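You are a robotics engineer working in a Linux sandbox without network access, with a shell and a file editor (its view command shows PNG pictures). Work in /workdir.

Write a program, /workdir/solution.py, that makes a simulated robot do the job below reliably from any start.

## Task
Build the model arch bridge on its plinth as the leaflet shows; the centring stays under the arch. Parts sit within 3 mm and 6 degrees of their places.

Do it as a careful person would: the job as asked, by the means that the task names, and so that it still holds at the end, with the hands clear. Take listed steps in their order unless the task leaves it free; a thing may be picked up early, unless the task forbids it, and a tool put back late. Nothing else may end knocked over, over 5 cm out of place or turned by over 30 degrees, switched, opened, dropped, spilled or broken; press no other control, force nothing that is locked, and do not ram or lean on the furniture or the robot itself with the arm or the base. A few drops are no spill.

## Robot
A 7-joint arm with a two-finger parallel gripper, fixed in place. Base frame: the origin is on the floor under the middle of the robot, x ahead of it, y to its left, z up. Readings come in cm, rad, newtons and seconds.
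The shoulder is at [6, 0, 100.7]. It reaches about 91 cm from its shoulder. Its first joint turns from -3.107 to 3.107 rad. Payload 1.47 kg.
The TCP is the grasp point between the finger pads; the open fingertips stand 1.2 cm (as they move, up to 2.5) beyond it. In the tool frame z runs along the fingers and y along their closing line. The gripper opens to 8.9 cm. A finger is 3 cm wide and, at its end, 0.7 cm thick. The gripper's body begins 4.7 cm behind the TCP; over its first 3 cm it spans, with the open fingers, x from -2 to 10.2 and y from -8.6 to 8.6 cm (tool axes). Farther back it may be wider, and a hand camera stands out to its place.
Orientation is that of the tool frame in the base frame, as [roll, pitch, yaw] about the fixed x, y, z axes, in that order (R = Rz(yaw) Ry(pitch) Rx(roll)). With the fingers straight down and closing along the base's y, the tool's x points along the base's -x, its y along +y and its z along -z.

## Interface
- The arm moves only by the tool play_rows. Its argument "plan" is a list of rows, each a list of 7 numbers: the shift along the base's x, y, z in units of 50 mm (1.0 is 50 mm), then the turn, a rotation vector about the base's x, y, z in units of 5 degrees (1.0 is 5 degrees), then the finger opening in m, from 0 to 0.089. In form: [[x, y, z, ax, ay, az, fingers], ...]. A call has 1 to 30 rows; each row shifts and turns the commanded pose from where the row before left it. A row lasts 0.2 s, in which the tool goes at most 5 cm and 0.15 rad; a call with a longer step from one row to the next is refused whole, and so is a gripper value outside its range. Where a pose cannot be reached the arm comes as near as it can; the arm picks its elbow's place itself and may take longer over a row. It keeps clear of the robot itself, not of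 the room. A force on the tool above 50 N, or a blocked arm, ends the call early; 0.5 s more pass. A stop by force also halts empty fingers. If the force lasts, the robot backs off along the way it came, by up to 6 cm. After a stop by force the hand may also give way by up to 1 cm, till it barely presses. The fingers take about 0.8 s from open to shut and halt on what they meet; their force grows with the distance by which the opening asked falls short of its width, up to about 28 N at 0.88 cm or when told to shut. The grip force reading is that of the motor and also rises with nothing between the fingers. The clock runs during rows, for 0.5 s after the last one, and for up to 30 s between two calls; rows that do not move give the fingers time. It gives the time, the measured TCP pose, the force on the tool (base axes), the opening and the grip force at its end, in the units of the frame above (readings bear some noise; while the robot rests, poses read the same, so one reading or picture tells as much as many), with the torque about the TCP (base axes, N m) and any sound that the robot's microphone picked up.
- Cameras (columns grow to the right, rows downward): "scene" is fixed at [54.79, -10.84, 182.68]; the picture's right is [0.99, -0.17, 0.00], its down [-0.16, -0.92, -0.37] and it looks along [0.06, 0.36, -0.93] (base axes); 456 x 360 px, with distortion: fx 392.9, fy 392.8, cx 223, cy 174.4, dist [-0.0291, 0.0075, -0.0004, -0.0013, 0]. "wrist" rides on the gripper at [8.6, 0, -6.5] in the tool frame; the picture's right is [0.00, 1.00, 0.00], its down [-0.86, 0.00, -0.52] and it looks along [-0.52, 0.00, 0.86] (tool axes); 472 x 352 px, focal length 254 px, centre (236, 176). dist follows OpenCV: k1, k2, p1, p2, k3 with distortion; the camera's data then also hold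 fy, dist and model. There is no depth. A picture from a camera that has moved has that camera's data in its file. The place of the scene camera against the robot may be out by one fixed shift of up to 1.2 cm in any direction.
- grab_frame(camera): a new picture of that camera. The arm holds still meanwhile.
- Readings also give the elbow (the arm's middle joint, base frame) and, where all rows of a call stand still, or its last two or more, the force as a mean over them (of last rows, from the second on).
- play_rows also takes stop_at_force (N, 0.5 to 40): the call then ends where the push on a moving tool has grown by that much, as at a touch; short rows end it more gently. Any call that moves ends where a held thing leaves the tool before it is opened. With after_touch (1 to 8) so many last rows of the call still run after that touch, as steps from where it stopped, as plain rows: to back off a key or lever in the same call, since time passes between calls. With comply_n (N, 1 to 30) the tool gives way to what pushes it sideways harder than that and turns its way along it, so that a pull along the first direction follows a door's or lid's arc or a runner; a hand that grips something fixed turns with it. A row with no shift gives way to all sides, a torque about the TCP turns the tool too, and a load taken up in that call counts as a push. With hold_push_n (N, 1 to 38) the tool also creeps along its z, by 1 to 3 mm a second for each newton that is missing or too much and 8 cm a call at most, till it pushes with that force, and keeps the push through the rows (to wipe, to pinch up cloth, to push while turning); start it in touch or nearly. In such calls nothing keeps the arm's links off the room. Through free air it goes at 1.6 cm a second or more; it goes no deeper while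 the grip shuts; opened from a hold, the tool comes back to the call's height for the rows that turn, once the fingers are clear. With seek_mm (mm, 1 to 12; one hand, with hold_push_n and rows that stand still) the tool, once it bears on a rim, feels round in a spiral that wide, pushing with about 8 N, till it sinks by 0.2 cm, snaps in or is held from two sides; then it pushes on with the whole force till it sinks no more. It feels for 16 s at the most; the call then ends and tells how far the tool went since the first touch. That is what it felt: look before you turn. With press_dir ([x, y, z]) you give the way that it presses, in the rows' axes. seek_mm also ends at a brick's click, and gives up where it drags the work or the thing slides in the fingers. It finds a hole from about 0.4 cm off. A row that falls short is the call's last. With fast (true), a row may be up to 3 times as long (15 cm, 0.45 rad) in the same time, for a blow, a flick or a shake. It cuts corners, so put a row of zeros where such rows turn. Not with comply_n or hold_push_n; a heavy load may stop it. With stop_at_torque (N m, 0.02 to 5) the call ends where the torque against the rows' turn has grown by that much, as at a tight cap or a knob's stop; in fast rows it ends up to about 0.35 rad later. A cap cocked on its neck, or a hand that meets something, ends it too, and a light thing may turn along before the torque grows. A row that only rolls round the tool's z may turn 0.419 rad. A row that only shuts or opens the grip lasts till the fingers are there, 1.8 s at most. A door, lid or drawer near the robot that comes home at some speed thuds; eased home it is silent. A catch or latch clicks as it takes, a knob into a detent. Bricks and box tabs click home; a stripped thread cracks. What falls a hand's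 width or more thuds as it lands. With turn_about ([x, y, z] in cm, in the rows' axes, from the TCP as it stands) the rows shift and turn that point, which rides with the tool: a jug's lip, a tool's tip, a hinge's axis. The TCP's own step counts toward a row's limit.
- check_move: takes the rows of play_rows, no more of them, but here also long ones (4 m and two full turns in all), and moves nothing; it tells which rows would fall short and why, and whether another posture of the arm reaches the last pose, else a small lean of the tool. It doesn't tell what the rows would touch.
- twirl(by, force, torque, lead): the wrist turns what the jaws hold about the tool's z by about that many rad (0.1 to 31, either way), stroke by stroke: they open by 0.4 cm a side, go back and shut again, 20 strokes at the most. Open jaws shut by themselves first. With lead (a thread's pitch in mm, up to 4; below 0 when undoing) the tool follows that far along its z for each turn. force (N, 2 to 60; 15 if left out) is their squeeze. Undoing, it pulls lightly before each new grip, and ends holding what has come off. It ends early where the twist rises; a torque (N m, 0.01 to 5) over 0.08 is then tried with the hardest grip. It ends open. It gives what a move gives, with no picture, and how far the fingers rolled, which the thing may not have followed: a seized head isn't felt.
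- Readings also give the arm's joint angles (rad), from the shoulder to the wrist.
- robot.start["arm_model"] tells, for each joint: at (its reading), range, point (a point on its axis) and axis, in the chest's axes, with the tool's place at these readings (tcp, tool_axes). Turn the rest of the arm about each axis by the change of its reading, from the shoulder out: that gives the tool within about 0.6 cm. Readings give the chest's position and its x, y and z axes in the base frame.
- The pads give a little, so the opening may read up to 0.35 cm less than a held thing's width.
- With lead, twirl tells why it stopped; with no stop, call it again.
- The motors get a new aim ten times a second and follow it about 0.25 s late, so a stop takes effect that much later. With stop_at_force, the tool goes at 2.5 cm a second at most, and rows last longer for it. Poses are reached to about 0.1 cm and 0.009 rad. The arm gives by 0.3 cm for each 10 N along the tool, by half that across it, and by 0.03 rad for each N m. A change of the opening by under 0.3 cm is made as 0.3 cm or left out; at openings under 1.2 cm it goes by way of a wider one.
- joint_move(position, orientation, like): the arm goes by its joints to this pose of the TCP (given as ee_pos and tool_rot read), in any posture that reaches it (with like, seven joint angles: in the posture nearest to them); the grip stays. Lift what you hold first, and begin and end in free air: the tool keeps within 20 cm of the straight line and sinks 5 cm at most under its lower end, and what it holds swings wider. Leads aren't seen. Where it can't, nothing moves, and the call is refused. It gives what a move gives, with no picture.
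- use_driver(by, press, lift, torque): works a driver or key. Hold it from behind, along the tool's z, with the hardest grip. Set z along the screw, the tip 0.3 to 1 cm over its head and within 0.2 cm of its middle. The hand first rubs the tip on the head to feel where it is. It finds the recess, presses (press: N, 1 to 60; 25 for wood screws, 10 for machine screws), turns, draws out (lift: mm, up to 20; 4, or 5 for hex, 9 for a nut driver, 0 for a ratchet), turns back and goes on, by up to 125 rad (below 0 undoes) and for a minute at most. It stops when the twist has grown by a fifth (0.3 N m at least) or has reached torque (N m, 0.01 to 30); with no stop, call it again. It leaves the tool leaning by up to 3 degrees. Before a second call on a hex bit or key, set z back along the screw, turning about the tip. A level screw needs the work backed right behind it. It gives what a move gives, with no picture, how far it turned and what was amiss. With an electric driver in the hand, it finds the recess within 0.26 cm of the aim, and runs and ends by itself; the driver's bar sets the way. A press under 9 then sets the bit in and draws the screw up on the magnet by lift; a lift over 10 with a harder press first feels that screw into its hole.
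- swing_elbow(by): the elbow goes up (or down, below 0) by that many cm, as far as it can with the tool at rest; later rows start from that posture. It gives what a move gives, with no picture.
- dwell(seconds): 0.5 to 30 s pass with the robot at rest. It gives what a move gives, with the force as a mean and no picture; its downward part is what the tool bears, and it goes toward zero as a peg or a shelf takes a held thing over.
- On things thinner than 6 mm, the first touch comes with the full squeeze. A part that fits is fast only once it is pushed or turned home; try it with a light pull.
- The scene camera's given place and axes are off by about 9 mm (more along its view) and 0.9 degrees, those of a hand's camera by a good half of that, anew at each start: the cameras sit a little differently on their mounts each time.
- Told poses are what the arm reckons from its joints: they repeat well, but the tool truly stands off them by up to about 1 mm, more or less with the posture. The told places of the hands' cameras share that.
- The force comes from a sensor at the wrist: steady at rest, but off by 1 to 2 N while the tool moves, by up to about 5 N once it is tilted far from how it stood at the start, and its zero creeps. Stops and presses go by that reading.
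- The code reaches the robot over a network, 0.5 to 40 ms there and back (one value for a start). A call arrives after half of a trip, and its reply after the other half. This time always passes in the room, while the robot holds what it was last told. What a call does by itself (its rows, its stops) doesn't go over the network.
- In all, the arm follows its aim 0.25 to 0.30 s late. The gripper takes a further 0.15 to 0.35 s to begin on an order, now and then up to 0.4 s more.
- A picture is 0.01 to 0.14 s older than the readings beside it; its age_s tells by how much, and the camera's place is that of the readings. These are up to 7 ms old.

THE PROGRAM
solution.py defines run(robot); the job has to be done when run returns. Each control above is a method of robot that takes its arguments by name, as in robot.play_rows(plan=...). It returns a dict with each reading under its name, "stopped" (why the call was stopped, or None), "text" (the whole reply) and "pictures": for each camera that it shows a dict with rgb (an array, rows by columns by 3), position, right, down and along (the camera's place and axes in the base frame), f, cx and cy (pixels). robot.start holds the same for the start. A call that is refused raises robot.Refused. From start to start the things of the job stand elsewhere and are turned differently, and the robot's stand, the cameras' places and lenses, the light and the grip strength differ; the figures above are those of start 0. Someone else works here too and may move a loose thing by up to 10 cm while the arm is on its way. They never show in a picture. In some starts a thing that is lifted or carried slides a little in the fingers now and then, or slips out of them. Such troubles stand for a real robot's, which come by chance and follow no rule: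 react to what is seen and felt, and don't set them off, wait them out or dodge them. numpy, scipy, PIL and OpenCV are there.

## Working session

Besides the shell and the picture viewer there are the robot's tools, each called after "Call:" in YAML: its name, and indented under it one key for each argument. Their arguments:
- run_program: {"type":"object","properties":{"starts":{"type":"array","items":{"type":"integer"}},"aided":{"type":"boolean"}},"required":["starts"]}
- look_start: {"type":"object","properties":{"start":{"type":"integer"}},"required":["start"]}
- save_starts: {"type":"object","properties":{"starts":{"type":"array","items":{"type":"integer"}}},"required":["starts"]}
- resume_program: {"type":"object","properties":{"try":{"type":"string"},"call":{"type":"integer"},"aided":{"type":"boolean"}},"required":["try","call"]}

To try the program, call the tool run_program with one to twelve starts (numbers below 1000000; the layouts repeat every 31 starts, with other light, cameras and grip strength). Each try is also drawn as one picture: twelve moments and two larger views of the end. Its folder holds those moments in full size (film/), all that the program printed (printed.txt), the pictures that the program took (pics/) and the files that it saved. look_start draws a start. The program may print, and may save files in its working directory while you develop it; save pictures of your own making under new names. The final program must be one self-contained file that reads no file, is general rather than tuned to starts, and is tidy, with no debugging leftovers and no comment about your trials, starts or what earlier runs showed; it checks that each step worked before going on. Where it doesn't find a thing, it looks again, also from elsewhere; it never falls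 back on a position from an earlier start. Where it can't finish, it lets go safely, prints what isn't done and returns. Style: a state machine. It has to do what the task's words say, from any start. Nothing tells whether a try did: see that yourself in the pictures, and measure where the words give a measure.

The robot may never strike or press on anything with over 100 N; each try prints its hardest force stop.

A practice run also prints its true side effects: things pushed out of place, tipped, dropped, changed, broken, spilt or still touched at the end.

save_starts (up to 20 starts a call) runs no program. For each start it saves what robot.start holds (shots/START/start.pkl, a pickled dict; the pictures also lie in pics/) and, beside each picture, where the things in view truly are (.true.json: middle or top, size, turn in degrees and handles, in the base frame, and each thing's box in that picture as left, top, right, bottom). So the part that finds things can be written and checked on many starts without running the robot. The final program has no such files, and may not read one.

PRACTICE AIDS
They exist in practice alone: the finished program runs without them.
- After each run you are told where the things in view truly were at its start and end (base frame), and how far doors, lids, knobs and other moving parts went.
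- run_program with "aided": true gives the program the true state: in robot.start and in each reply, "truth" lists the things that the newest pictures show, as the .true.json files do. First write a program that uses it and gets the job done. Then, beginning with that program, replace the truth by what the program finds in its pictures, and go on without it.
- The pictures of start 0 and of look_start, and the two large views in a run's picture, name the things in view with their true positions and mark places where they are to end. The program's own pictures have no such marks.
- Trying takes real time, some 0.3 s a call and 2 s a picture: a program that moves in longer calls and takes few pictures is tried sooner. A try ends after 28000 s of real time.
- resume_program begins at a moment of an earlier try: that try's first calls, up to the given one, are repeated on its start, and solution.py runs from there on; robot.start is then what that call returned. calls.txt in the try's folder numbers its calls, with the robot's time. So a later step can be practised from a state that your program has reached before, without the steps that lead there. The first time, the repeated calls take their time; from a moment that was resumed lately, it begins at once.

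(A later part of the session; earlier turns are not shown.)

```bash
cd /workdir && cat src/j_bench.py src/k_plan.py
```

```text
# ---------------------------------------------------------------- keeping track of the parts

PLINTH_VIEWS = [(0, 0, 29, -10, 0), (0, 0, 29, -60, 30), (0, 0, 29, -90, -15), (0, 0, 29, -170, -10), (0, 0, 29, 120, 40)]
SIDE_VIEWS = [(-29, 0, 36, -170, 0), (29, 0, 34, -160, 0), (29, 0, 38, -90, 0), (29, 0, 36, -20, 15),
              (-29, 0, 34, -20, 5), (-29, 0, 38, -90, 0)]
EVERYWHERE = ((-48, 48), (-21, 28))
SLIDES = [(0, 0, 0), (0, 0.6, 0), (0, 1.2, 0), (0.6, 0, 0), (-0.6, 0, 0), (0.5, 0.5, 0), (-0.5, 0.5, 0),
          (0, 0.3, 0.15), (0, 0.3, -0.15), (0, 0.3, 0.3), (0, 0.3, -0.3)]
SLIDING = (0.3, 0.3, 1e-4, 1e-5, 1e-5, 0.02)
PIER_SET_IN = 0.3             # a pier is set down this far short of the end of the pocket, and then slid there


class Bench:
    """Where the site and the parts are."""

    def __init__(self, arm):
        self.arm, self.site, self.plinth = arm, np.eye(4), Thing(PLINTH, np.eye(4))
        self.parts, self.lost, self.newest = [], [], None
        self.plinth_astray = False

    def on_site(self, *shapes):
        return [Thing(shape, self.site) for shape in shapes]

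    def fixtures(self):
        return self.on_site(BOARD, DESK_TOP, LEAFLET) + [self.plinth]

    def missing(self):
        counts = {shape: count - sum(part.shape is shape for part in self.parts) for shape, count in KIT.items()}
        return {shape: count for shape, count in counts.items() if count}

    def obstacles(self, but=None):
        unseen = self.on_site(UNSEEN) if sum(self.missing().values()) > (self.arm.held is not None) else []
        return self.fixtures() + self.on_site(DESK_THINGS) + unseen + [part for part in self.parts if part is not but]

    def part_in(self, slot):
        """The part that sits well in the slot, if any; more is asked of the one that has just been set."""
        for part in self.parts:
            limits = (0.22, 4 * DEG) if part is self.newest else (0.29, 5.5 * DEG)
            if part.shape is slot.shape and np.all(np.less(slot.miss(self.plinth, part), limits)):
                return part
        return None

    def built(self):
        return [part for part in map(self.part_in, SLOTS) if part]

    def fitted(self, slot, target):
        """The pose to let a part down to, given the parts that are there."""
        along, middle = self.plinth.at[:3, 0], self.plinth.at[:3, 3]
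        if slot.shape is PIER:
            return shifted(target, -PIER_SET_IN * target[:3, 0])
        piers = [part for part in self.built() if part.shape is PIER]
        if slot.shape is ROADWAY:
            left, right = (apply(pier.at, (PEG_X - PIER_X, 0, PIER_TOP)) for pier in piers)
            way = unit(right - left) * np.sign(target[:3, 0] @ along)
            return pose((left + right) / 2, turn(np.cross(target[:3, 0], way)) @ target[:3, :3])
        between = np.mean([pier.at[:3, 3] for pier in piers], axis=0) - middle
        outwards = np.sign((target[:3, 3] - middle) @ along) * (slot.shape is STONE)
        return shifted(target, (between @ along + 0.04 * outwards) * along)

    def look(self, x, y, distance, yaw, tilt, z=1.0, obstacles=None):
        """A picture of a place of the site frame, with the camera on the side `yaw` (degrees) if it can be."""
        heading = np.arctan2(self.site[1, 0], self.site[0, 0])
        return self.arm.look(apply(self.site, (x, y, z)), distance, heading + yaw * DEG, tilt * DEG,
                             obstacles or self.obstacles())

    def find_site(self, scene_picture, side):
        """Finds the plinth, and from its looks how the hand camera sits; gives the pictures taken."""
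        shoulder, mount, plinth = self.arm.kinematics.shoulder, self.arm.mount, self.plinth
        self.site, score = guess_site([scene_picture], shoulder)
        if score < 0.15:
            raise Trouble("the scene camera doesn't show the board")
        views = [self.look(0, -2, 46, side, 0, obstacles=self.on_site(UNSURE))]
        plinth.at = guess_site([self.arm.last_picture], shoulder)[0]
        fit([plinth], views, reaches=(10, 7, 5, 3, 2), spread=(2, 2, 2, 0.01, 0.01, 0.1))
        log("overview", agreement(plinth, views))
        if agreement(plinth, views)[0] < 0.6:
            raise Trouble("the hand camera doesn't show the plinth")
        self.site = plinth.at
        views += [self.look(*wish) for wish in PLINTH_VIEWS]
        ray, results = unit(self.site[:3, 3] - views[0].camera[:3, 3]), []
        for depth in (0, -1.2, 1.2, -2.4, 2.4, -3.6, 3.6):
            plinth.at, mount.correction = shifted(self.site, depth * ray), np.eye(4)
            for view in views:
                view.slack = np.zeros(6)
            fit([plinth], views, reaches=(12, 9, 6, 4, 3, 2, 1.5), slack=ARM_NOISE, calibrate=True)
            results.append((agreement(plinth, views)[0], plinth.at, mount.correction, [view.slack for view in views]))
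        score, plinth.at, mount.correction, slacks = max(results, key=lambda result: result[0])
        self.site = plinth.at
        log("site", [round(r[0], 2) for r in results], self.site[:3, 3], difference(np.eye(4), mount.correction))
        if score < 0.65:
            raise Trouble("the pictures of the plinth don't agree")
        for view, slack in zip(views, slacks):
            view.slack = slack
        return views

    def showing(self, part, views, share=0.4):
        others = [other for other in self.parts if other is not part] + self.on_site(LEAFLET)
        return [view for view in views if view.shows(apply(part.at, part.shape.core), others).mean() > share]

    def refit(self, part, views, spread=(0.3, 0.06)):
        """The part as the views show it, and how well they do (None if they show too little of it).

        A part in its slot counts as shifted only where the views clearly say so.
        """
        views, rivals = self.showing(part, views), []
        others = [other for other in self.parts if other is not part] + self.on_site(LEAFLET) + [self.plinth]
        if not views:
            return part, None
        inertia = 0.0 if part not in self.built() else 0.06 if part is self.newest else 0.2
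        for bonus, reaches, spread in ((inertia, (2, 1.5), (0.03, 0.006)), (0.0, (6, 4, 2.5, 1.5), spread)):
            seen = Thing(part.shape, part.at)
            fit([seen], views, others, reaches=reaches, spread=spread)
            score, marks = agreement(seen, views, others)
            if marks <= 25:
                break
            rivals.append((score + bonus, seen, score))
        return max(rivals, key=lambda rival: rival[0], default=(0, part, None))[1:]

    def forget(self, part):
        self.parts.remove(part)
        self.lost.append(part)

    def update(self, views, least=LIKELY):
        """Measures the parts that the views show, and forgets those that aren't where they were."""
        for part in list(self.parts):
            seen, score = self.refit(part, views)
            if score is not None: log("  refit", part.shape.name, score, difference(part.at, seen.at))
            if score is not None and score < least:
                self.forget(part)
            elif score is not None and len(self.showing(part, views)) > 1:
                part.at = seen.at

    def find_missing(self, views, region, seed):
        """Searches the views for the missing parts; each find has to hold its own in a second, closer search."""
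        def search(count, region, hints, seed):
            return find_parts(shape, count, views, self.site, self.fixtures(), self.parts, region, hints, seed)

        for shape, count in self.missing().items():
            hints = [part.at for part in self.lost if part.shape is shape]
            hints += [self.plinth.at @ slot.ways[0] for slot in SLOTS if slot.shape is shape]
            for part in search(count, region, hints, seed):
                x, y, _ = apply(inverse(self.site), part.middle)
                self.parts += search(1, ((x - 2, x + 2.1), (y - 2, y + 2.1)), [part.at], seed + 1)
                log("found", self.parts[-1])
        if not self.missing():
            self.lost = []

    def follow_plinth(self, views):
        """Measures the plinth, which slides easily and takes the parts on it along."""
        score, marks = agreement(self.plinth, views, self.parts)
        if marks < 100:
            return
        rivals = [(max(score + 0.05, 0.5), self.plinth.at)]
        for start in [self.plinth.at] + (guess_plinth(self.plinth.at, views) if score < 0.4 else []):
            seen = Thing(PLINTH, start)
            fit([seen], views, self.parts, reaches=(8, 5, 3, 2, 1.5), spread=SLIDING)
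            rivals.append((agreement(seen, views, self.parts)[0], seen.at))
        at = max(rivals, key=lambda rival: rival[0])[1]
        log("  plinth", marks, [r[0] for r in rivals], difference(np.eye(4), inverse(self.site) @ at))
        for part in [part for part in self.parts if self.on_plinth(part)]:
            part.at = at @ inverse(self.plinth.at) @ part.at
        self.plinth.at = at

    def on_plinth(self, part):
        return self.plinth.distance(np.r_[part.middle[:2], self.plinth.at[2, 3]]) < 0.5

    def steady(self, view, slack=ARM_NOISE):
        """Corrects the view's pose by what it shows of the plinth and of the parts on it."""
        held, built = self.arm.held, self.built()
        landmarks = [Thing(thing.shape, thing.at) for thing in [self.plinth] + built]
        others = [part for part in self.parts if part not in built]
        others += [Thing(held.shape, view.hand @ held.at)] if held else []
        fit(landmarks, [view], others, reaches=(4, 2.5, 1.5), spread=FIXED, slack=slack)
        scores, marks = np.transpose([agreement(thing, [view], landmarks + others) for thing in landmarks])
        log("  steady", view.slack, scores @ marks / (marks.sum() + 1e-9), marks.sum(), scores.round(2))
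        self.plinth_astray |= marks.sum() > 60 and scores @ marks < 0.45 * marks.sum()

    def review(self, views):
        """Measures all that the views show."""
        self.follow_plinth(views)
        for view in views:
            self.steady(view)
        self.update(views)

    def measure_held(self, view, turning=None):
        """Finds how the held part sits in the fingers.

        It has most likely stayed put; else it has slid and turned between the pads, or been `turning` as they shut.
        """
        held, hand, others = self.arm.held, view.hand, self.parts + [self.plinth]

        def tried(at, spread):
            part = Thing(held.shape, hand @ at)
            fit([part], [view], others, reaches=(8, 5, 3, 2, 1.5), spread=spread, axes=hand[:3, :3])
            return agreement(part, [view], others)[0], inverse(hand) @ part.at

        stayed = tried(held.at, (0.1, 0.1, 0.1, 0.01, 0.02, 0.01))
        rivals = [(stayed[0] + 0.05, stayed[1])]
        if turning is not None:
            rivals += [tried(nudged(held.at, part * difference(held.at, turning)), (0.4, 0.1))
                       for part in np.linspace(0, 1, 7)]
        elif stayed[0] < 0.88:
            centre = apply(held.at, held.shape.middle) * [0, 0, 1]
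            for x, z, angle in SLIDES:
                slid = pose(centre + (x, 0, z), about_y(angle)) @ pose(-centre) @ held.at
                rivals.append(tried(slid, (0.4, 0.1, 0.4, 0.01, 0.08, 0.01)))
        score, at = max(rivals, key=lambda rival: rival[0])
        log("  held", [round(r[0], 2) for r in rivals], difference(held.at, at))
        if score < 0.45:
            raise Trouble(f"the {held.shape.name} isn't seen in the fingers")
        held.at = at


# ---------------------------------------------------------------- choosing what to do next

REGRIP = 2.0                  # the cost of setting a part down once more
NO_WAY = 40.0                 # the cost of a spot from which no way on is known


class Taking:
    """For each grip on a part: the cost of taking it so, the opening, and the tool's pose in the part's frame.

    Where the arm can't bring the fingers square to the part they come `askew`, and turn it as they shut.
    """

    def __init__(self, kinematics, part, obstacles):
        self.part, self.grips = part, grips_for(part.shape)
        self.costs, self.openings = access(kinematics, part.shape, part.at, self.grips, obstacles)
        self.tools, self.askew = self.grips.tools.copy(), self.costs.min() == np.inf
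        for angle in np.array([10, -10, 20, -20, 30, -30, 40, -40]) * DEG if self.askew else ():
            pivots, swivel = apply(part.at, self.grips.contacts), about_z(angle)
            at = poses(pivots + (part.at[:3, 3] - pivots) @ swivel.T, [swivel @ part.at[:3, :3]] * len(pivots))
            costs = access(kinematics, part.shape, at, self.grips, obstacles)[0] + 6 * abs(angle)
            tools = at @ self.grips.tools
            rows = np.flatnonzero((costs < self.costs) & (np.abs(tools[:, 2, 1]) < 0.3))
            for back in (0, 2, STAND_OFF):
                rows = rows[clearance(tools[rows] @ pose(-back * Z), hand_solids(OPEN), obstacles + [part]) > 0.3]
            self.costs[rows], self.openings[rows], self.tools[rows] = costs[rows], OPEN, inverse(part.at) @ tools[rows]


class Move:
    """Taking a part by one of its grips to a slot, or (with no slot) to a free spot on the board."""

    def __init__(self, taking, k, target, slot=None):
        self.part, self.askew, self.target, self.slot = taking.part, taking.askew, target, slot
        self.grip, self.tool, self.opening = taking.grips[[k]], taking.tools[k], taking.openings[k]
        self.catches, self.bias = 0, np.zeros(3)


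def varied(shape, grips, costs, wide):
    """The rows of the cheapest grips of each kind; if `wide`, also of a deep, a middling and a shallow one."""
    rows = leaders(-costs, grips.kinds, 2)
    if wide:
        merits = -grips.costs - 0.3 * norm(grips.contacts - shape.balance)
        rows = np.union1d(rows, leaders(merits, 20 * grips.kinds + np.round(2 * grips.costs), 1))
    return rows[costs[rows] < np.inf]


class Planner:
    """Chooses the parts, their grips and where they go."""

    def __init__(self, bench):
        self.bench, self.kinematics = bench, bench.arm.kinematics
        self.failed = []          # tool poses at which taking a part has failed
        self.visited = []         # poses at which a part has been set aside

    def taking(self, part):
        """The ways to take the part; those like one that has failed there cost more."""
        taking = Taking(self.kinematics, part, self.bench.obstacles(but=part))
        for tool in self.failed:
            apart = part.at @ taking.tools - tool
            taking.costs += 1.5 * (norm(apart[:, :3, :3]).max(1) < 0.3) * (norm(apart[:, :3, 3]) < 3)
        return taking

    def leaving(self, slot, obstacles=None):
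        """Each grip's cost for leaving a part in the slot (by default, when its turn has come), and the part's pose."""
        plinth = self.bench.plinth.at
        earlier = [Thing(other.shape, plinth @ other.ways[0]) for other in SLOTS if other.step < slot.step]
        obstacles, targets = obstacles or self.bench.fixtures() + earlier, plinth @ np.array(slot.ways)
        costs = np.array([access(self.kinematics, slot.shape, at, grips_for(slot.shape), obstacles)[0]
                          for at in targets])
        return costs.min(0), targets[costs.argmin(0)]

    def free_spots(self, shape, obstacles):
        """Poses in which the shape can lie free on the board within easy reach, and a cost for each."""
        site = self.bench.site
        things = [thing for thing in obstacles if thing.shape not in (BOARD, DESK_TOP)]
        places = np.array([(x, y, 0.0) for x in np.arange(-30, 31, 2) for y in np.arange(-13, 8, 2)])
        turns = (about_z(np.arange(12) * 30 * DEG)[:, None] @ shape.resting_turns(18 * DEG)).reshape(-1, 3, 3)
        place, turns = np.repeat(np.arange(len(places)), len(turns)), np.tile(turns, (len(places), 1, 1))
        origins = places[place] - turns @ shape.middle
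        origins[:, 2] = -np.min(turns[:, 2] @ shape.corners.T, axis=1)
        spots = site @ poses(origins, turns)
        corners = shape.corners @ turns.transpose(0, 2, 1) + origins[:, None]
        rims = np.min([BOARD_X[1] - np.abs(corners[..., 0]), corners[..., 1] - BOARD_Y[0],
                       BOARD_Y[1] - corners[..., 1]], axis=(0, 2))
        room = np.minimum(clearance(spots, [(solid, 0.0) for solid in shape.solids], things, 3.5), rims + 0.5)
        worth = room.reshape(len(places), -1).max(1) + room.reshape(len(places), -1).mean(1)
        worth -= 0.24 * np.abs(norm(apply(site, places) - self.kinematics.shoulder) - 55)
        usable = np.unique(place[room > 1])
        chosen = usable[leaders(worth[usable], np.round(places[usable, :2] / 9) @ [100, 1], 1)[:5]]
        keep = np.isin(place, chosen) & (room > 1)
        return spots[keep], 0.3 * (3.5 - room[keep]) + 0.5 * (turns[keep, 2, 2] < 0.9)

    def leaning_spots(self, shape, obstacles):
        """Poses in which the shape stands on the desk and leans on the board's edge, and a cost for each.

        There a part that has been laid down by its top and bottom can be taken by its front and back.
        """
        edges = [((x, y, 0), np.sign(x) * X) for x in BOARD_X for y in np.arange(-11, 6, 4)]
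        edges += [((x, BOARD_Y[0], 0), -Y) for x in np.arange(-27, 28, 9)]
        spots = []
        for (edge, outwards), side, way_up in itertools.product(edges, (-1, 1), (-1, 1)):
            normal, slope = unit(Z + outwards), unit(Z - outwards)
            at = pose(edge + HALF * normal, np.c_[np.cross(side * normal, way_up * slope), side * normal, way_up * slope])
            spots.append(shifted(at, (DESK - apply(at, shape.corners)[:, 2].min()) / slope[2] * slope))
        spots = self.bench.site @ np.array(spots)
        things = [thing for thing in obstacles if thing.shape not in (BOARD, DESK_TOP)]
        room = clearance(spots, [(solid, 0.0) for solid in shape.solids], things, 3.5)
        return spots[room > 1], 0.3 * (3.5 - room[room > 1]) + 3

    def at_spots(self, shape, spots, grips, obstacles):
        """The cost of each grip (columns) at each spot (rows)."""
        count = len(grips.costs)
        at, rows = np.repeat(spots, count, 0), np.tile(np.arange(count), len(spots))
        return access(self.kinematics, shape, at, grips[rows], obstacles)[0].reshape(len(spots), count)

    def best_spot(self, part, grips, costs):
        """The free spot from which the part can best go on to its slot, and which of the grips takes it there."""
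        shape, obstacles = part.shape, self.bench.obstacles(but=part)
        spots, stays = self.free_spots(shape, obstacles)
        if shape is CENTRING:
            spots, stays = map(np.concatenate, zip((spots, stays), self.leaning_spots(shape, obstacles)))
        if not len(spots) or costs.min() == np.inf:
            return None, None
        slots = [slot for slot in SLOTS if slot.shape is shape]
        slots = [slot for slot in slots if not self.bench.part_in(slot)] or slots
        leaving = np.min([self.leaving(slot)[0] for slot in slots if slot.step == slots[0].step], axis=0)
        every, extra = grips_for(shape), stays + norm(spots[:, :3, 3] - part.middle) / 80
        for used in self.visited + [part.at]:
            extra += 4 * (norm((spots - used)[:, :3, :3]).max(1) < 0.2) * (norm((spots - used)[:, :3, 3]) < 3)
        for wide in (False, True):
            firsts = varied(shape, grips, costs, wide)
            lasts = varied(shape, every, np.minimum(leaving, NO_WAY + every.costs) if wide else leaving, wide)
            down, up = (self.at_spots(shape, spots, some, obstacles) for some in (grips[firsts], every[lasts]))
            onward, table = np.min(up + leaving[lasts], axis=1, initial=NO_WAY), np.hstack([up, down])
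            for _ in range(2):
                by_grip = np.min(table + (stays + onward)[:, None], axis=0)
                onward = np.minimum(onward, np.min(table + by_grip, axis=1) + REGRIP)
            totals = down + costs[firsts] + (extra + onward)[:, None]
            best, k = np.unravel_index(np.argmin(totals), totals.shape)
            log("best spot", totals[best, k], onward[best], len(spots), table.shape[1])
            if totals[best, k] < NO_WAY:
                break
        return (spots[best], firsts[k]) if totals[best, k] < np.inf else (None, None)

    def to_a_spot(self, taking):
        spot, k = self.best_spot(taking.part, taking.grips, taking.costs)
        return None if spot is None else Move(taking, k, spot)

    def aside(self, parts):
        """A move that takes the first of the parts that can be taken out of the way."""
        for part in parts:
            move = self.to_a_spot(self.taking(part))
            if move:
                return move
        raise Trouble("no part can be reached")

    def next_move(self):
        """The next move, or None when the bridge stands."""
        bench = self.bench
        empty = [slot for slot in SLOTS if not bench.part_in(slot)]
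        if not empty:
            return None
        step, shape = empty[0].step, empty[0].shape
        early = [bench.part_in(slot) for slot in SLOTS if slot.step > step and slot not in empty]
        loose = [part for part in bench.parts if part not in bench.built()]
        astray = [part for part in loose if bench.on_plinth(part)]
        in_the_way = sorted(early + astray, key=lambda part: -part.middle[2])
        if early or any(part.shape is not shape for part in astray):
            return self.aside(in_the_way)
        slots = [slot for slot in empty if slot.shape is shape]
        parts = in_the_way[:1] or [part for part in loose if part.shape is shape]
        takings, leavings = [self.taking(part) for part in parts], [self.leaving(slot)[0] for slot in slots]
        table = np.array([[min(np.min(taking.costs + leaving), 8 + taking.costs.min(), 30) for leaving in leavings]
                          for taking in takings]) + [0 if slot.step == step else 100 for slot in slots]
        log("table", [slot.name for slot in slots], table.tolist())
        for i, j in sorted(zip(*linear_sum_assignment(table)), key=lambda pair: table[pair]):
            if slots[j].step == step:
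                taking, (costs, targets) = takings[i], self.leaving(slots[j], bench.obstacles(but=parts[i]))
                k = np.argmin(taking.costs + costs)
                if not taking.askew and taking.costs[k] + costs[k] < 12 + taking.costs.min():
                    return Move(taking, k, targets[k], slots[j])
                move = self.to_a_spot(taking) if costs.min() < np.inf else None
                if move:
                    return move
        return self.aside(self.hindering(parts, [slot for slot in slots if slot.step == step], loose))

    def hindering(self, parts, slots, loose):
        """The loose parts that keep the hand from the parts or from their slots, the nearest first."""
        bench = self.bench
        others = [part for part in loose if part not in parts]
        fixed = [thing for thing in bench.obstacles() if thing not in loose]
        places = [part.middle for part in parts if self.taking(part).costs.min() == np.inf
                  and Taking(self.kinematics, part, fixed).costs.min() < np.inf]
        places += [apply(bench.plinth.at @ slot.ways[0], slot.shape.middle) for slot in slots
                   if self.leaving(slot, fixed + others)[0].min() == np.inf]
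        return sorted(others, key=lambda part: part.distance(np.array(places)).min())[:3] if places else []
```

```bash
cd /workdir && cat src/m_job.py
```

```text
# ---------------------------------------------------------------- the job

MOST_TROUBLES, MOST_MOVES = 20, 45
SQUEEZE = 1.3                 # the fingers are told to shut this much further than a part is wide
CLEAR = 13.5                  # a height over the board that no part reaches
ROLL, PITCH = 4.5 * DEG, 2.5 * DEG     # how far a part leans as it enters the pocket
LEEWAY = 0.15                 # how far it may be off sideways then
SEATED = 0.32                 # a part that bears this close over its place has gone in


class Job:
    """A state machine: each state is a method that returns the next one, or raises Trouble."""

    def __init__(self, robot):
        self.robot, self.arm = robot, Arm(robot)
        self.bench = Bench(self.arm)
        self.planner = Planner(self.bench)
        self.troubles = self.moves = self.doubts = 0
        self.plinth_views = []
        self.move = None          # the move under way
        self.focus = None         # the last place of work
        self.seat = None          # the tool's pose with the held part in its place

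    def run(self):
        state = self.locate
        while state:
            try:
                log("STATE", state.__name__, self.arm.reading["time_s"])
                state = state()
            except Trouble as trouble:
                print(f"{state.__name__}: {trouble}")
                log("TROUBLE", trouble)
                self.troubles += 1
                if state == self.give_up:
                    state = None
                elif self.troubles > MOST_TROUBLES:
                    state = self.give_up
                elif state != self.locate:
                    state = self.recover
        undone = [slot.name for slot in SLOTS if not self.bench.part_in(slot)]
        print("Not done: " + ", ".join(undone) if undone else "The bridge stands.")

    def locate(self):
        """Finds the plinth."""
        picture = (self.robot.grab_frame(camera="scene") if self.troubles else self.robot.start)["pictures"]["scene"]
        self.plinth_views = self.bench.find_site(picture, -90 + (0, 40, -40)[self.troubles % 3])
        return self.survey

    def survey(self):
        """Looks over the whole board, and from other sides again till all parts are found."""
        bench, self.focus = self.bench, None
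        for attempt, turn_by in enumerate((0, 35, -35, 70)):
            wishes = SIDE_VIEWS + ([] if self.plinth_views else PLINTH_VIEWS)
            views = [bench.look(x, y + turn_by / 10, distance, yaw + turn_by, tilt)
                     for x, y, distance, yaw, tilt in wishes]
            if not self.plinth_views:
                bench.review(views)
            views, self.plinth_views, bench.plinth_astray = self.plinth_views + views, [], False
            for seed in range(3):
                bench.find_missing(views, EVERYWHERE, 10 * attempt + 2 * seed)
            if not bench.missing():
                return self.choose
        print("Not found: " + ", ".join(shape.name for shape in bench.missing()))
        return self.give_up

    def inspect(self):
        """Measures the parts round the last place of work, and looks for any that aren't where they were."""
        bench = self.bench
        x, y, z = apply(inverse(bench.site), self.focus)
        views = [bench.look(x, y, 24, yaw, tilt, z) for yaw, tilt in ((-60, -15), (-20, 15))]
        bench.review(views)
        if bench.missing() and not bench.plinth_astray:
            views += [bench.look(x, y, 34, yaw, tilt) for yaw, tilt in ((-60, 25), (-100, 0), (-160, 0))]
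            bench.update(views)
            for seed in range(2):
                bench.find_missing(views, ((x - 18, x + 18), (max(y - 18, -21), min(y + 18, 28))), 2 * seed)
        log("misses", self.bench)
        return self.survey if bench.missing() or bench.plinth_astray else self.choose

    def choose(self):
        """Picks the next part and its grip."""
        self.move, self.moves = self.planner.next_move(), self.moves + 1
        if self.move is None:
            return self.check
        log("MOVE", self.move)
        self.focus = self.move.part.middle
        return self.approach if self.moves < MOST_MOVES else self.give_up

    def approach(self):
        """Brings the open fingers to the part, measuring it on the way."""
        arm, bench, move = self.arm, self.bench, self.move
        part, obstacles = move.part, bench.obstacles()
        arm.set_fingers(move.opening)
        backs = np.arange(STAND_OFF, 11.1, 1.5)
        tools = part.at @ move.tool @ np.array([pose(-back * Z) for back in backs])
        free = (clearance(tools, hand_solids(move.opening), obstacles) > 0.3) & (arm.kinematics.best(tools)[1] < np.inf)
        self.planner.failed.append(part.at @ move.tool)
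        arm.travel(tools[max(np.argmin(np.r_[free, False]) - 1, 0)], obstacles,
                   arm.kinematics.best(part.at @ move.tool, arm.joints)[0][0])
        for back in (STAND_OFF - 1, 0):
            view = arm.picture()
            seen, score = bench.refit(part, [view], spread=(0.15, 0.02))
            bench.update([view], least=0.45 - 0.2 * self.doubts)
            if part in bench.parts and score is not None and score < 0.7 - 0.15 * self.doubts:
                bench.forget(part)
            if bench.missing():
                self.doubts += 1
                raise Trouble("a part is no longer where it was")
            part.at = seen.at
            log("  part", part, score)
            if not arm.slide(part.at @ move.tool @ pose(-back * Z), speed=2.5 if back else 1.5, touch=4):
                raise Trouble(f"the fingers don't get to the {part.shape.name}")
        return self.take

    def take(self):
        """Shuts the fingers on the part and lifts it."""
        arm, bench, move = self.arm, self.bench, self.move
        shape, width = move.part.shape, move.grip.widths[0]
        arm.set_fingers(width - SQUEEZE)
        log("  width", arm.width, arm.reading["grip_force"], arm.force)
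        if not -0.65 < arm.width - width < (2.6 if move.askew else 0.3):
            raise Trouble(f"the fingers haven't closed properly on the {shape.name}")
        self.planner.failed.pop()
        self.doubts = 0
        bench.forget(move.part)
        arm.held = Thing(shape, inverse(move.tool))
        if not arm.slide(shifted(arm.aim, 3 * Z), speed=3):
            raise Trouble(f"the {shape.name} doesn't come up")
        bench.measure_held(arm.picture(), turning=inverse(move.grip.tools[0]) if move.askew else None)
        return self.line_up if move.slot else self.put_aside

    def held_grip(self):
        """The grip as it has been measured."""
        grip, tool = self.move.grip, inverse(self.arm.held.at)
        contact = apply(tool @ inverse(grip.tools[0]), grip.contacts)
        return Grips(tool[None], np.array([self.arm.width]), contact, grip.kinds, grip.costs)

    def can_leave(self, target):
        """Whether the part, held as it is now, can be left at that pose; notes how far to open there."""
        costs, openings = access(self.arm.kinematics, self.arm.held.shape, target, self.held_grip(),
                                 self.bench.obstacles(), least=0.04)
        log("  access", costs, openings)
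        if costs[0] < np.inf:
            self.move.opening = openings[0]
        return costs[0] < np.inf

    def line_up(self):
        """Carries the part to just over its slot, and sets it true there by what the hand camera shows."""
        arm, bench, move = self.arm, self.bench, self.move
        held, obstacles, target = arm.held, bench.obstacles(), bench.fitted(move.slot, move.target)
        if not self.can_leave(target):
            return self.put_aside
        hover, slack, as_taken = shifted(target, move.slot.hover * Z + move.bias), np.zeros(6), held.at
        posture = arm.kinematics.best(target @ inverse(held.at), arm.joints)[0][0]
        beside = shifted(hover @ inverse(held.at), -4.5 * bench.plinth.at[:3, 1])
        if clearance(beside, hand_solids(arm.width, held), obstacles)[0] > 1:
            arm.travel(beside, obstacles, posture)
            view = self.view_of_held(slack, 2 * ARM_NOISE)
            slack = view.slack
            if not arm.slide(view.tool @ inverse(view.hand) @ hover @ inverse(held.at), speed=4, touch=6):
                raise Trouble("the way to the bridge is blocked")
        else:
            arm.travel(hover @ inverse(held.at), obstacles, posture)
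        self.focus = apply(target, held.shape.middle)
        foot = held.shape.middle * [1, 1, 0]
        for _ in range(4):
            view = self.view_of_held(slack, ARM_NOISE / 2)
            miss = difference(view.hand @ held.at, hover)
            log("  hover miss", miss, difference(arm.aim, view.tool))
            if norm(miss[3:]) < 0.012 and norm(miss[:3]) < 0.4:
                arm.slide(shifted(arm.aim, apply(hover, foot) - apply(view.hand @ held.at, foot)), speed=2)
                break
            arm.slide(view.tool @ inverse(view.hand) @ hover @ inverse(held.at), speed=3)
        self.seat = shifted(arm.aim, -move.slot.hover * Z)
        slid = norm(apply(held.at, held.shape.core) - apply(as_taken, held.shape.core)).max() > 0.35
        return self.put_aside if slid and not self.can_leave(target) else self.lower

    def view_of_held(self, slack, spread):
        """A picture, placed by the plinth in it, in which the held part has been measured."""
        view = self.arm.picture()
        self.check_hold()
        view.slack = slack
        self.bench.steady(view, spread)
        if self.bench.plinth_astray:
            raise Trouble("the plinth is no longer where it was")
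        self.bench.measure_held(view)
        return view

    def check_hold(self):
        if self.arm.width < self.arm.opening + SQUEEZE / 3:
            raise Trouble(f"the {self.arm.held.shape.name} has slipped out")

    def lower(self):
        """Lets the part down till it bears; where it catches on something, lifts it to line it up anew."""
        arm, move, shape = self.arm, self.move, self.arm.held.shape
        arm.rest()
        unloaded = arm.force, arm.moment
        if arm.slide(shifted(self.seat, 1.2 * Z), speed=1.2, touch=3):
            if shape in (PIER, CENTRING):
                self.tip_into_pocket()
            else:
                arm.slide(shifted(self.seat, -0.5 * Z), speed=0.5, touch=3)
        self.check_hold()
        gap = (arm.measured @ arm.held.at)[2, 3] - (self.seat @ arm.held.at)[2, 3]
        log("  gap", gap, (arm.force - unloaded[0]) @ self.bench.site[:3, :3], arm.moment - unloaded[1])
        if gap > SEATED:
            move.catches, move.bias = move.catches + 1, move.bias + self.way_off(unloaded, gap)
            arm.slide(shifted(arm.aim, (move.slot.hover - gap) * Z), speed=2)
            if move.catches > 4:
                raise Trouble(f"the {shape.name} doesn't go into its place")
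            return self.line_up
        if shape is PIER:
            arm.slide(shifted(arm.aim, (PIER_SET_IN + 0.13) * move.target[:3, 0]), speed=0.6)
            log("  pushed", (arm.force - unloaded[0]) @ self.bench.site[:3, :3])
        return self.release

    def tip_into_pocket(self):
        """The pocket is tight, so one corner goes in first and up to the rail; there the part is set upright."""
        arm, held = self.arm, self.arm.held

        def tool(side, roll, pitch, aside, height):
            corner = np.array([held.shape.corners[:, 0].min(), side * HALF, 0])
            lean = turn([-side * roll * ROLL, -pitch * PITCH * (held.shape is PIER), 0])
            return self.seat @ held.at @ pose(corner + (0, side * aside, height), lean) @ pose(-corner) @ inverse(held.at)

        def room(side):
            at = tool(side, 1, 1, 0, 0.2)
            reached = arm.kinematics.best(at, arm.joints)[1][0] < np.inf
            return reached * clearance(at, hand_solids(arm.width), self.bench.obstacles(), 0.6)[0]

        side = max((1, -1) if self.move.catches % 2 else (-1, 1), key=room)
        if room(side) > 0:
            arm.slide(tool(side, 1, 1, -LEEWAY, 1.0), speed=1)
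            arm.slide(tool(side, 1, 1, -LEEWAY, -0.4), speed=0.5, touch=3)
            height = arm.measured[2, 3] - tool(side, 1, 1, -LEEWAY, 0)[2, 3]
            log("  corner", side, height)
            if height > 0.37:
                return
            for roll, pitch, aside in ((1, 1, -LEEWAY), (1, 1, LEEWAY), (0, 1, LEEWAY), (0, 0, LEEWAY / 3)):
                arm.slide(tool(side, roll, pitch, aside, height + 0.1), speed=0.4)
                log("    in", arm.force @ self.bench.site[:3, :3])
        arm.slide(shifted(arm.aim, (self.seat[2, 3] - 0.5 - arm.aim[2, 3]) * Z), speed=0.5, touch=3)

    def way_off(self, unloaded, gap):
        """Presses the caught part on lightly, and gives a small shift away from what it bears on."""
        arm, axes = self.arm, self.bench.plinth.at[:3, :3]
        arm.slide(shifted(arm.aim, -0.2 * Z), speed=1)
        arm.rest()
        force, moment = arm.force - unloaded[0], arm.moment - unloaded[1]
        foot = apply(arm.aim @ arm.held.at, arm.held.shape.middle * [1, 1, 0])
        arm_of_force = arm.aim[:3, 3] + 100 * np.cross(force, moment) / (force @ force + 0.1) - foot
        contact = (arm_of_force - force * arm_of_force[2] / max(force[2], 1)) @ axes
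        log("  caught", force @ axes, contact)
        if arm.held.shape in (PIER, CENTRING):
            axis = 0 if gap > 1.2 else 1
            return -0.08 * np.sign(contact[axis]) * axes[:, axis]
        return 0.1 * unit(force * [1, 1, 0])

    def put_aside(self):
        """Sets the held part down at a free spot on the board."""
        arm, bench, move = self.arm, self.bench, self.move
        tried = any(move.target is at for at in self.planner.visited)
        if move.slot or tried or not self.can_leave(move.target):
            part = Thing(arm.held.shape, arm.aim @ arm.held.at)
            spot = self.planner.best_spot(part, self.held_grip(), np.zeros(1))[0]
            move.slot, move.target = None, move.part.at if spot is None else spot
            if not self.can_leave(move.target):
                raise Trouble(f"there is no room to set the {part.shape.name} down")
        self.seat = move.target @ inverse(arm.held.at)
        self.planner.visited.append(move.target)
        arm.travel(shifted(self.seat, 3 * Z), bench.obstacles(), arm.kinematics.best(self.seat, arm.joints)[0][0])
        self.focus = apply(move.target, arm.held.shape.middle)
        arm.slide(shifted(self.seat, -1.2 * Z), speed=1, touch=3)
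        self.check_hold()
        log("  gap", arm.measured[2, 3] - self.seat[2, 3])
        return self.release

    def release(self):
        """Opens the fingers and draws them back."""
        arm, bench, move = self.arm, self.bench, self.move
        bench.newest = Thing(arm.held.shape, move.target)
        bench.parts.append(bench.newest)
        arm.set_fingers(move.opening)
        arm.held = None
        if not arm.slide(arm.aim @ pose(-STAND_OFF * Z), speed=2.5, touch=5):
            raise Trouble("the fingers don't come free")
        return self.inspect

    def recover(self):
        """Gets the hand clear, finds out whether it still holds the part, and has things looked over."""
        arm, bench = self.arm, self.bench
        arm.rest()
        gripping = arm.width > arm.opening + SQUEEZE / 3
        if arm.held and not gripping:
            self.focus = np.r_[apply(arm.aim @ arm.held.at, arm.held.shape.middle)[:2], bench.site[2, 3] + 3]
            arm.held = None
        elif gripping and not arm.held:
            arm.set_fingers(self.move.opening)
        arm.withdraw(bench.fixtures() + bench.parts, bench.site[2, 3] + CLEAR)
        if arm.held:
            return self.put_aside
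        return self.survey if self.focus is None or len(self.planner.failed) % 3 == 2 else self.inspect

    def check(self):
        """Looks the finished bridge over, with the hand well clear of it."""
        bench = self.bench
        x, y, _ = apply(inverse(bench.site), bench.plinth.middle)
        bench.newest = None
        bench.review([bench.look(x, y, 30, yaw, -15, 6) for yaw in (-45, -90, -135)])
        log("misses", self.bench)
        if bench.missing():
            return self.survey
        return None if len(bench.built()) == len(SLOTS) else self.choose

    def give_up(self):
        """Sets down what is still held, straight under the hand, and draws the hand clear."""
        arm, bench = self.arm, self.bench
        if arm.held:
            arm.slide(shifted(arm.aim, (bench.site[2, 3] + DESK - arm.aim[2, 3]) * Z), speed=2.5, touch=3)
            arm.set_fingers(arm.width + SPARES[1])
            arm.held = None
        if self.move:
            arm.withdraw(bench.fixtures() + bench.parts, bench.site[2, 3] + CLEAR + 3)
        return None


def run(robot):
    Job(robot).run()
```

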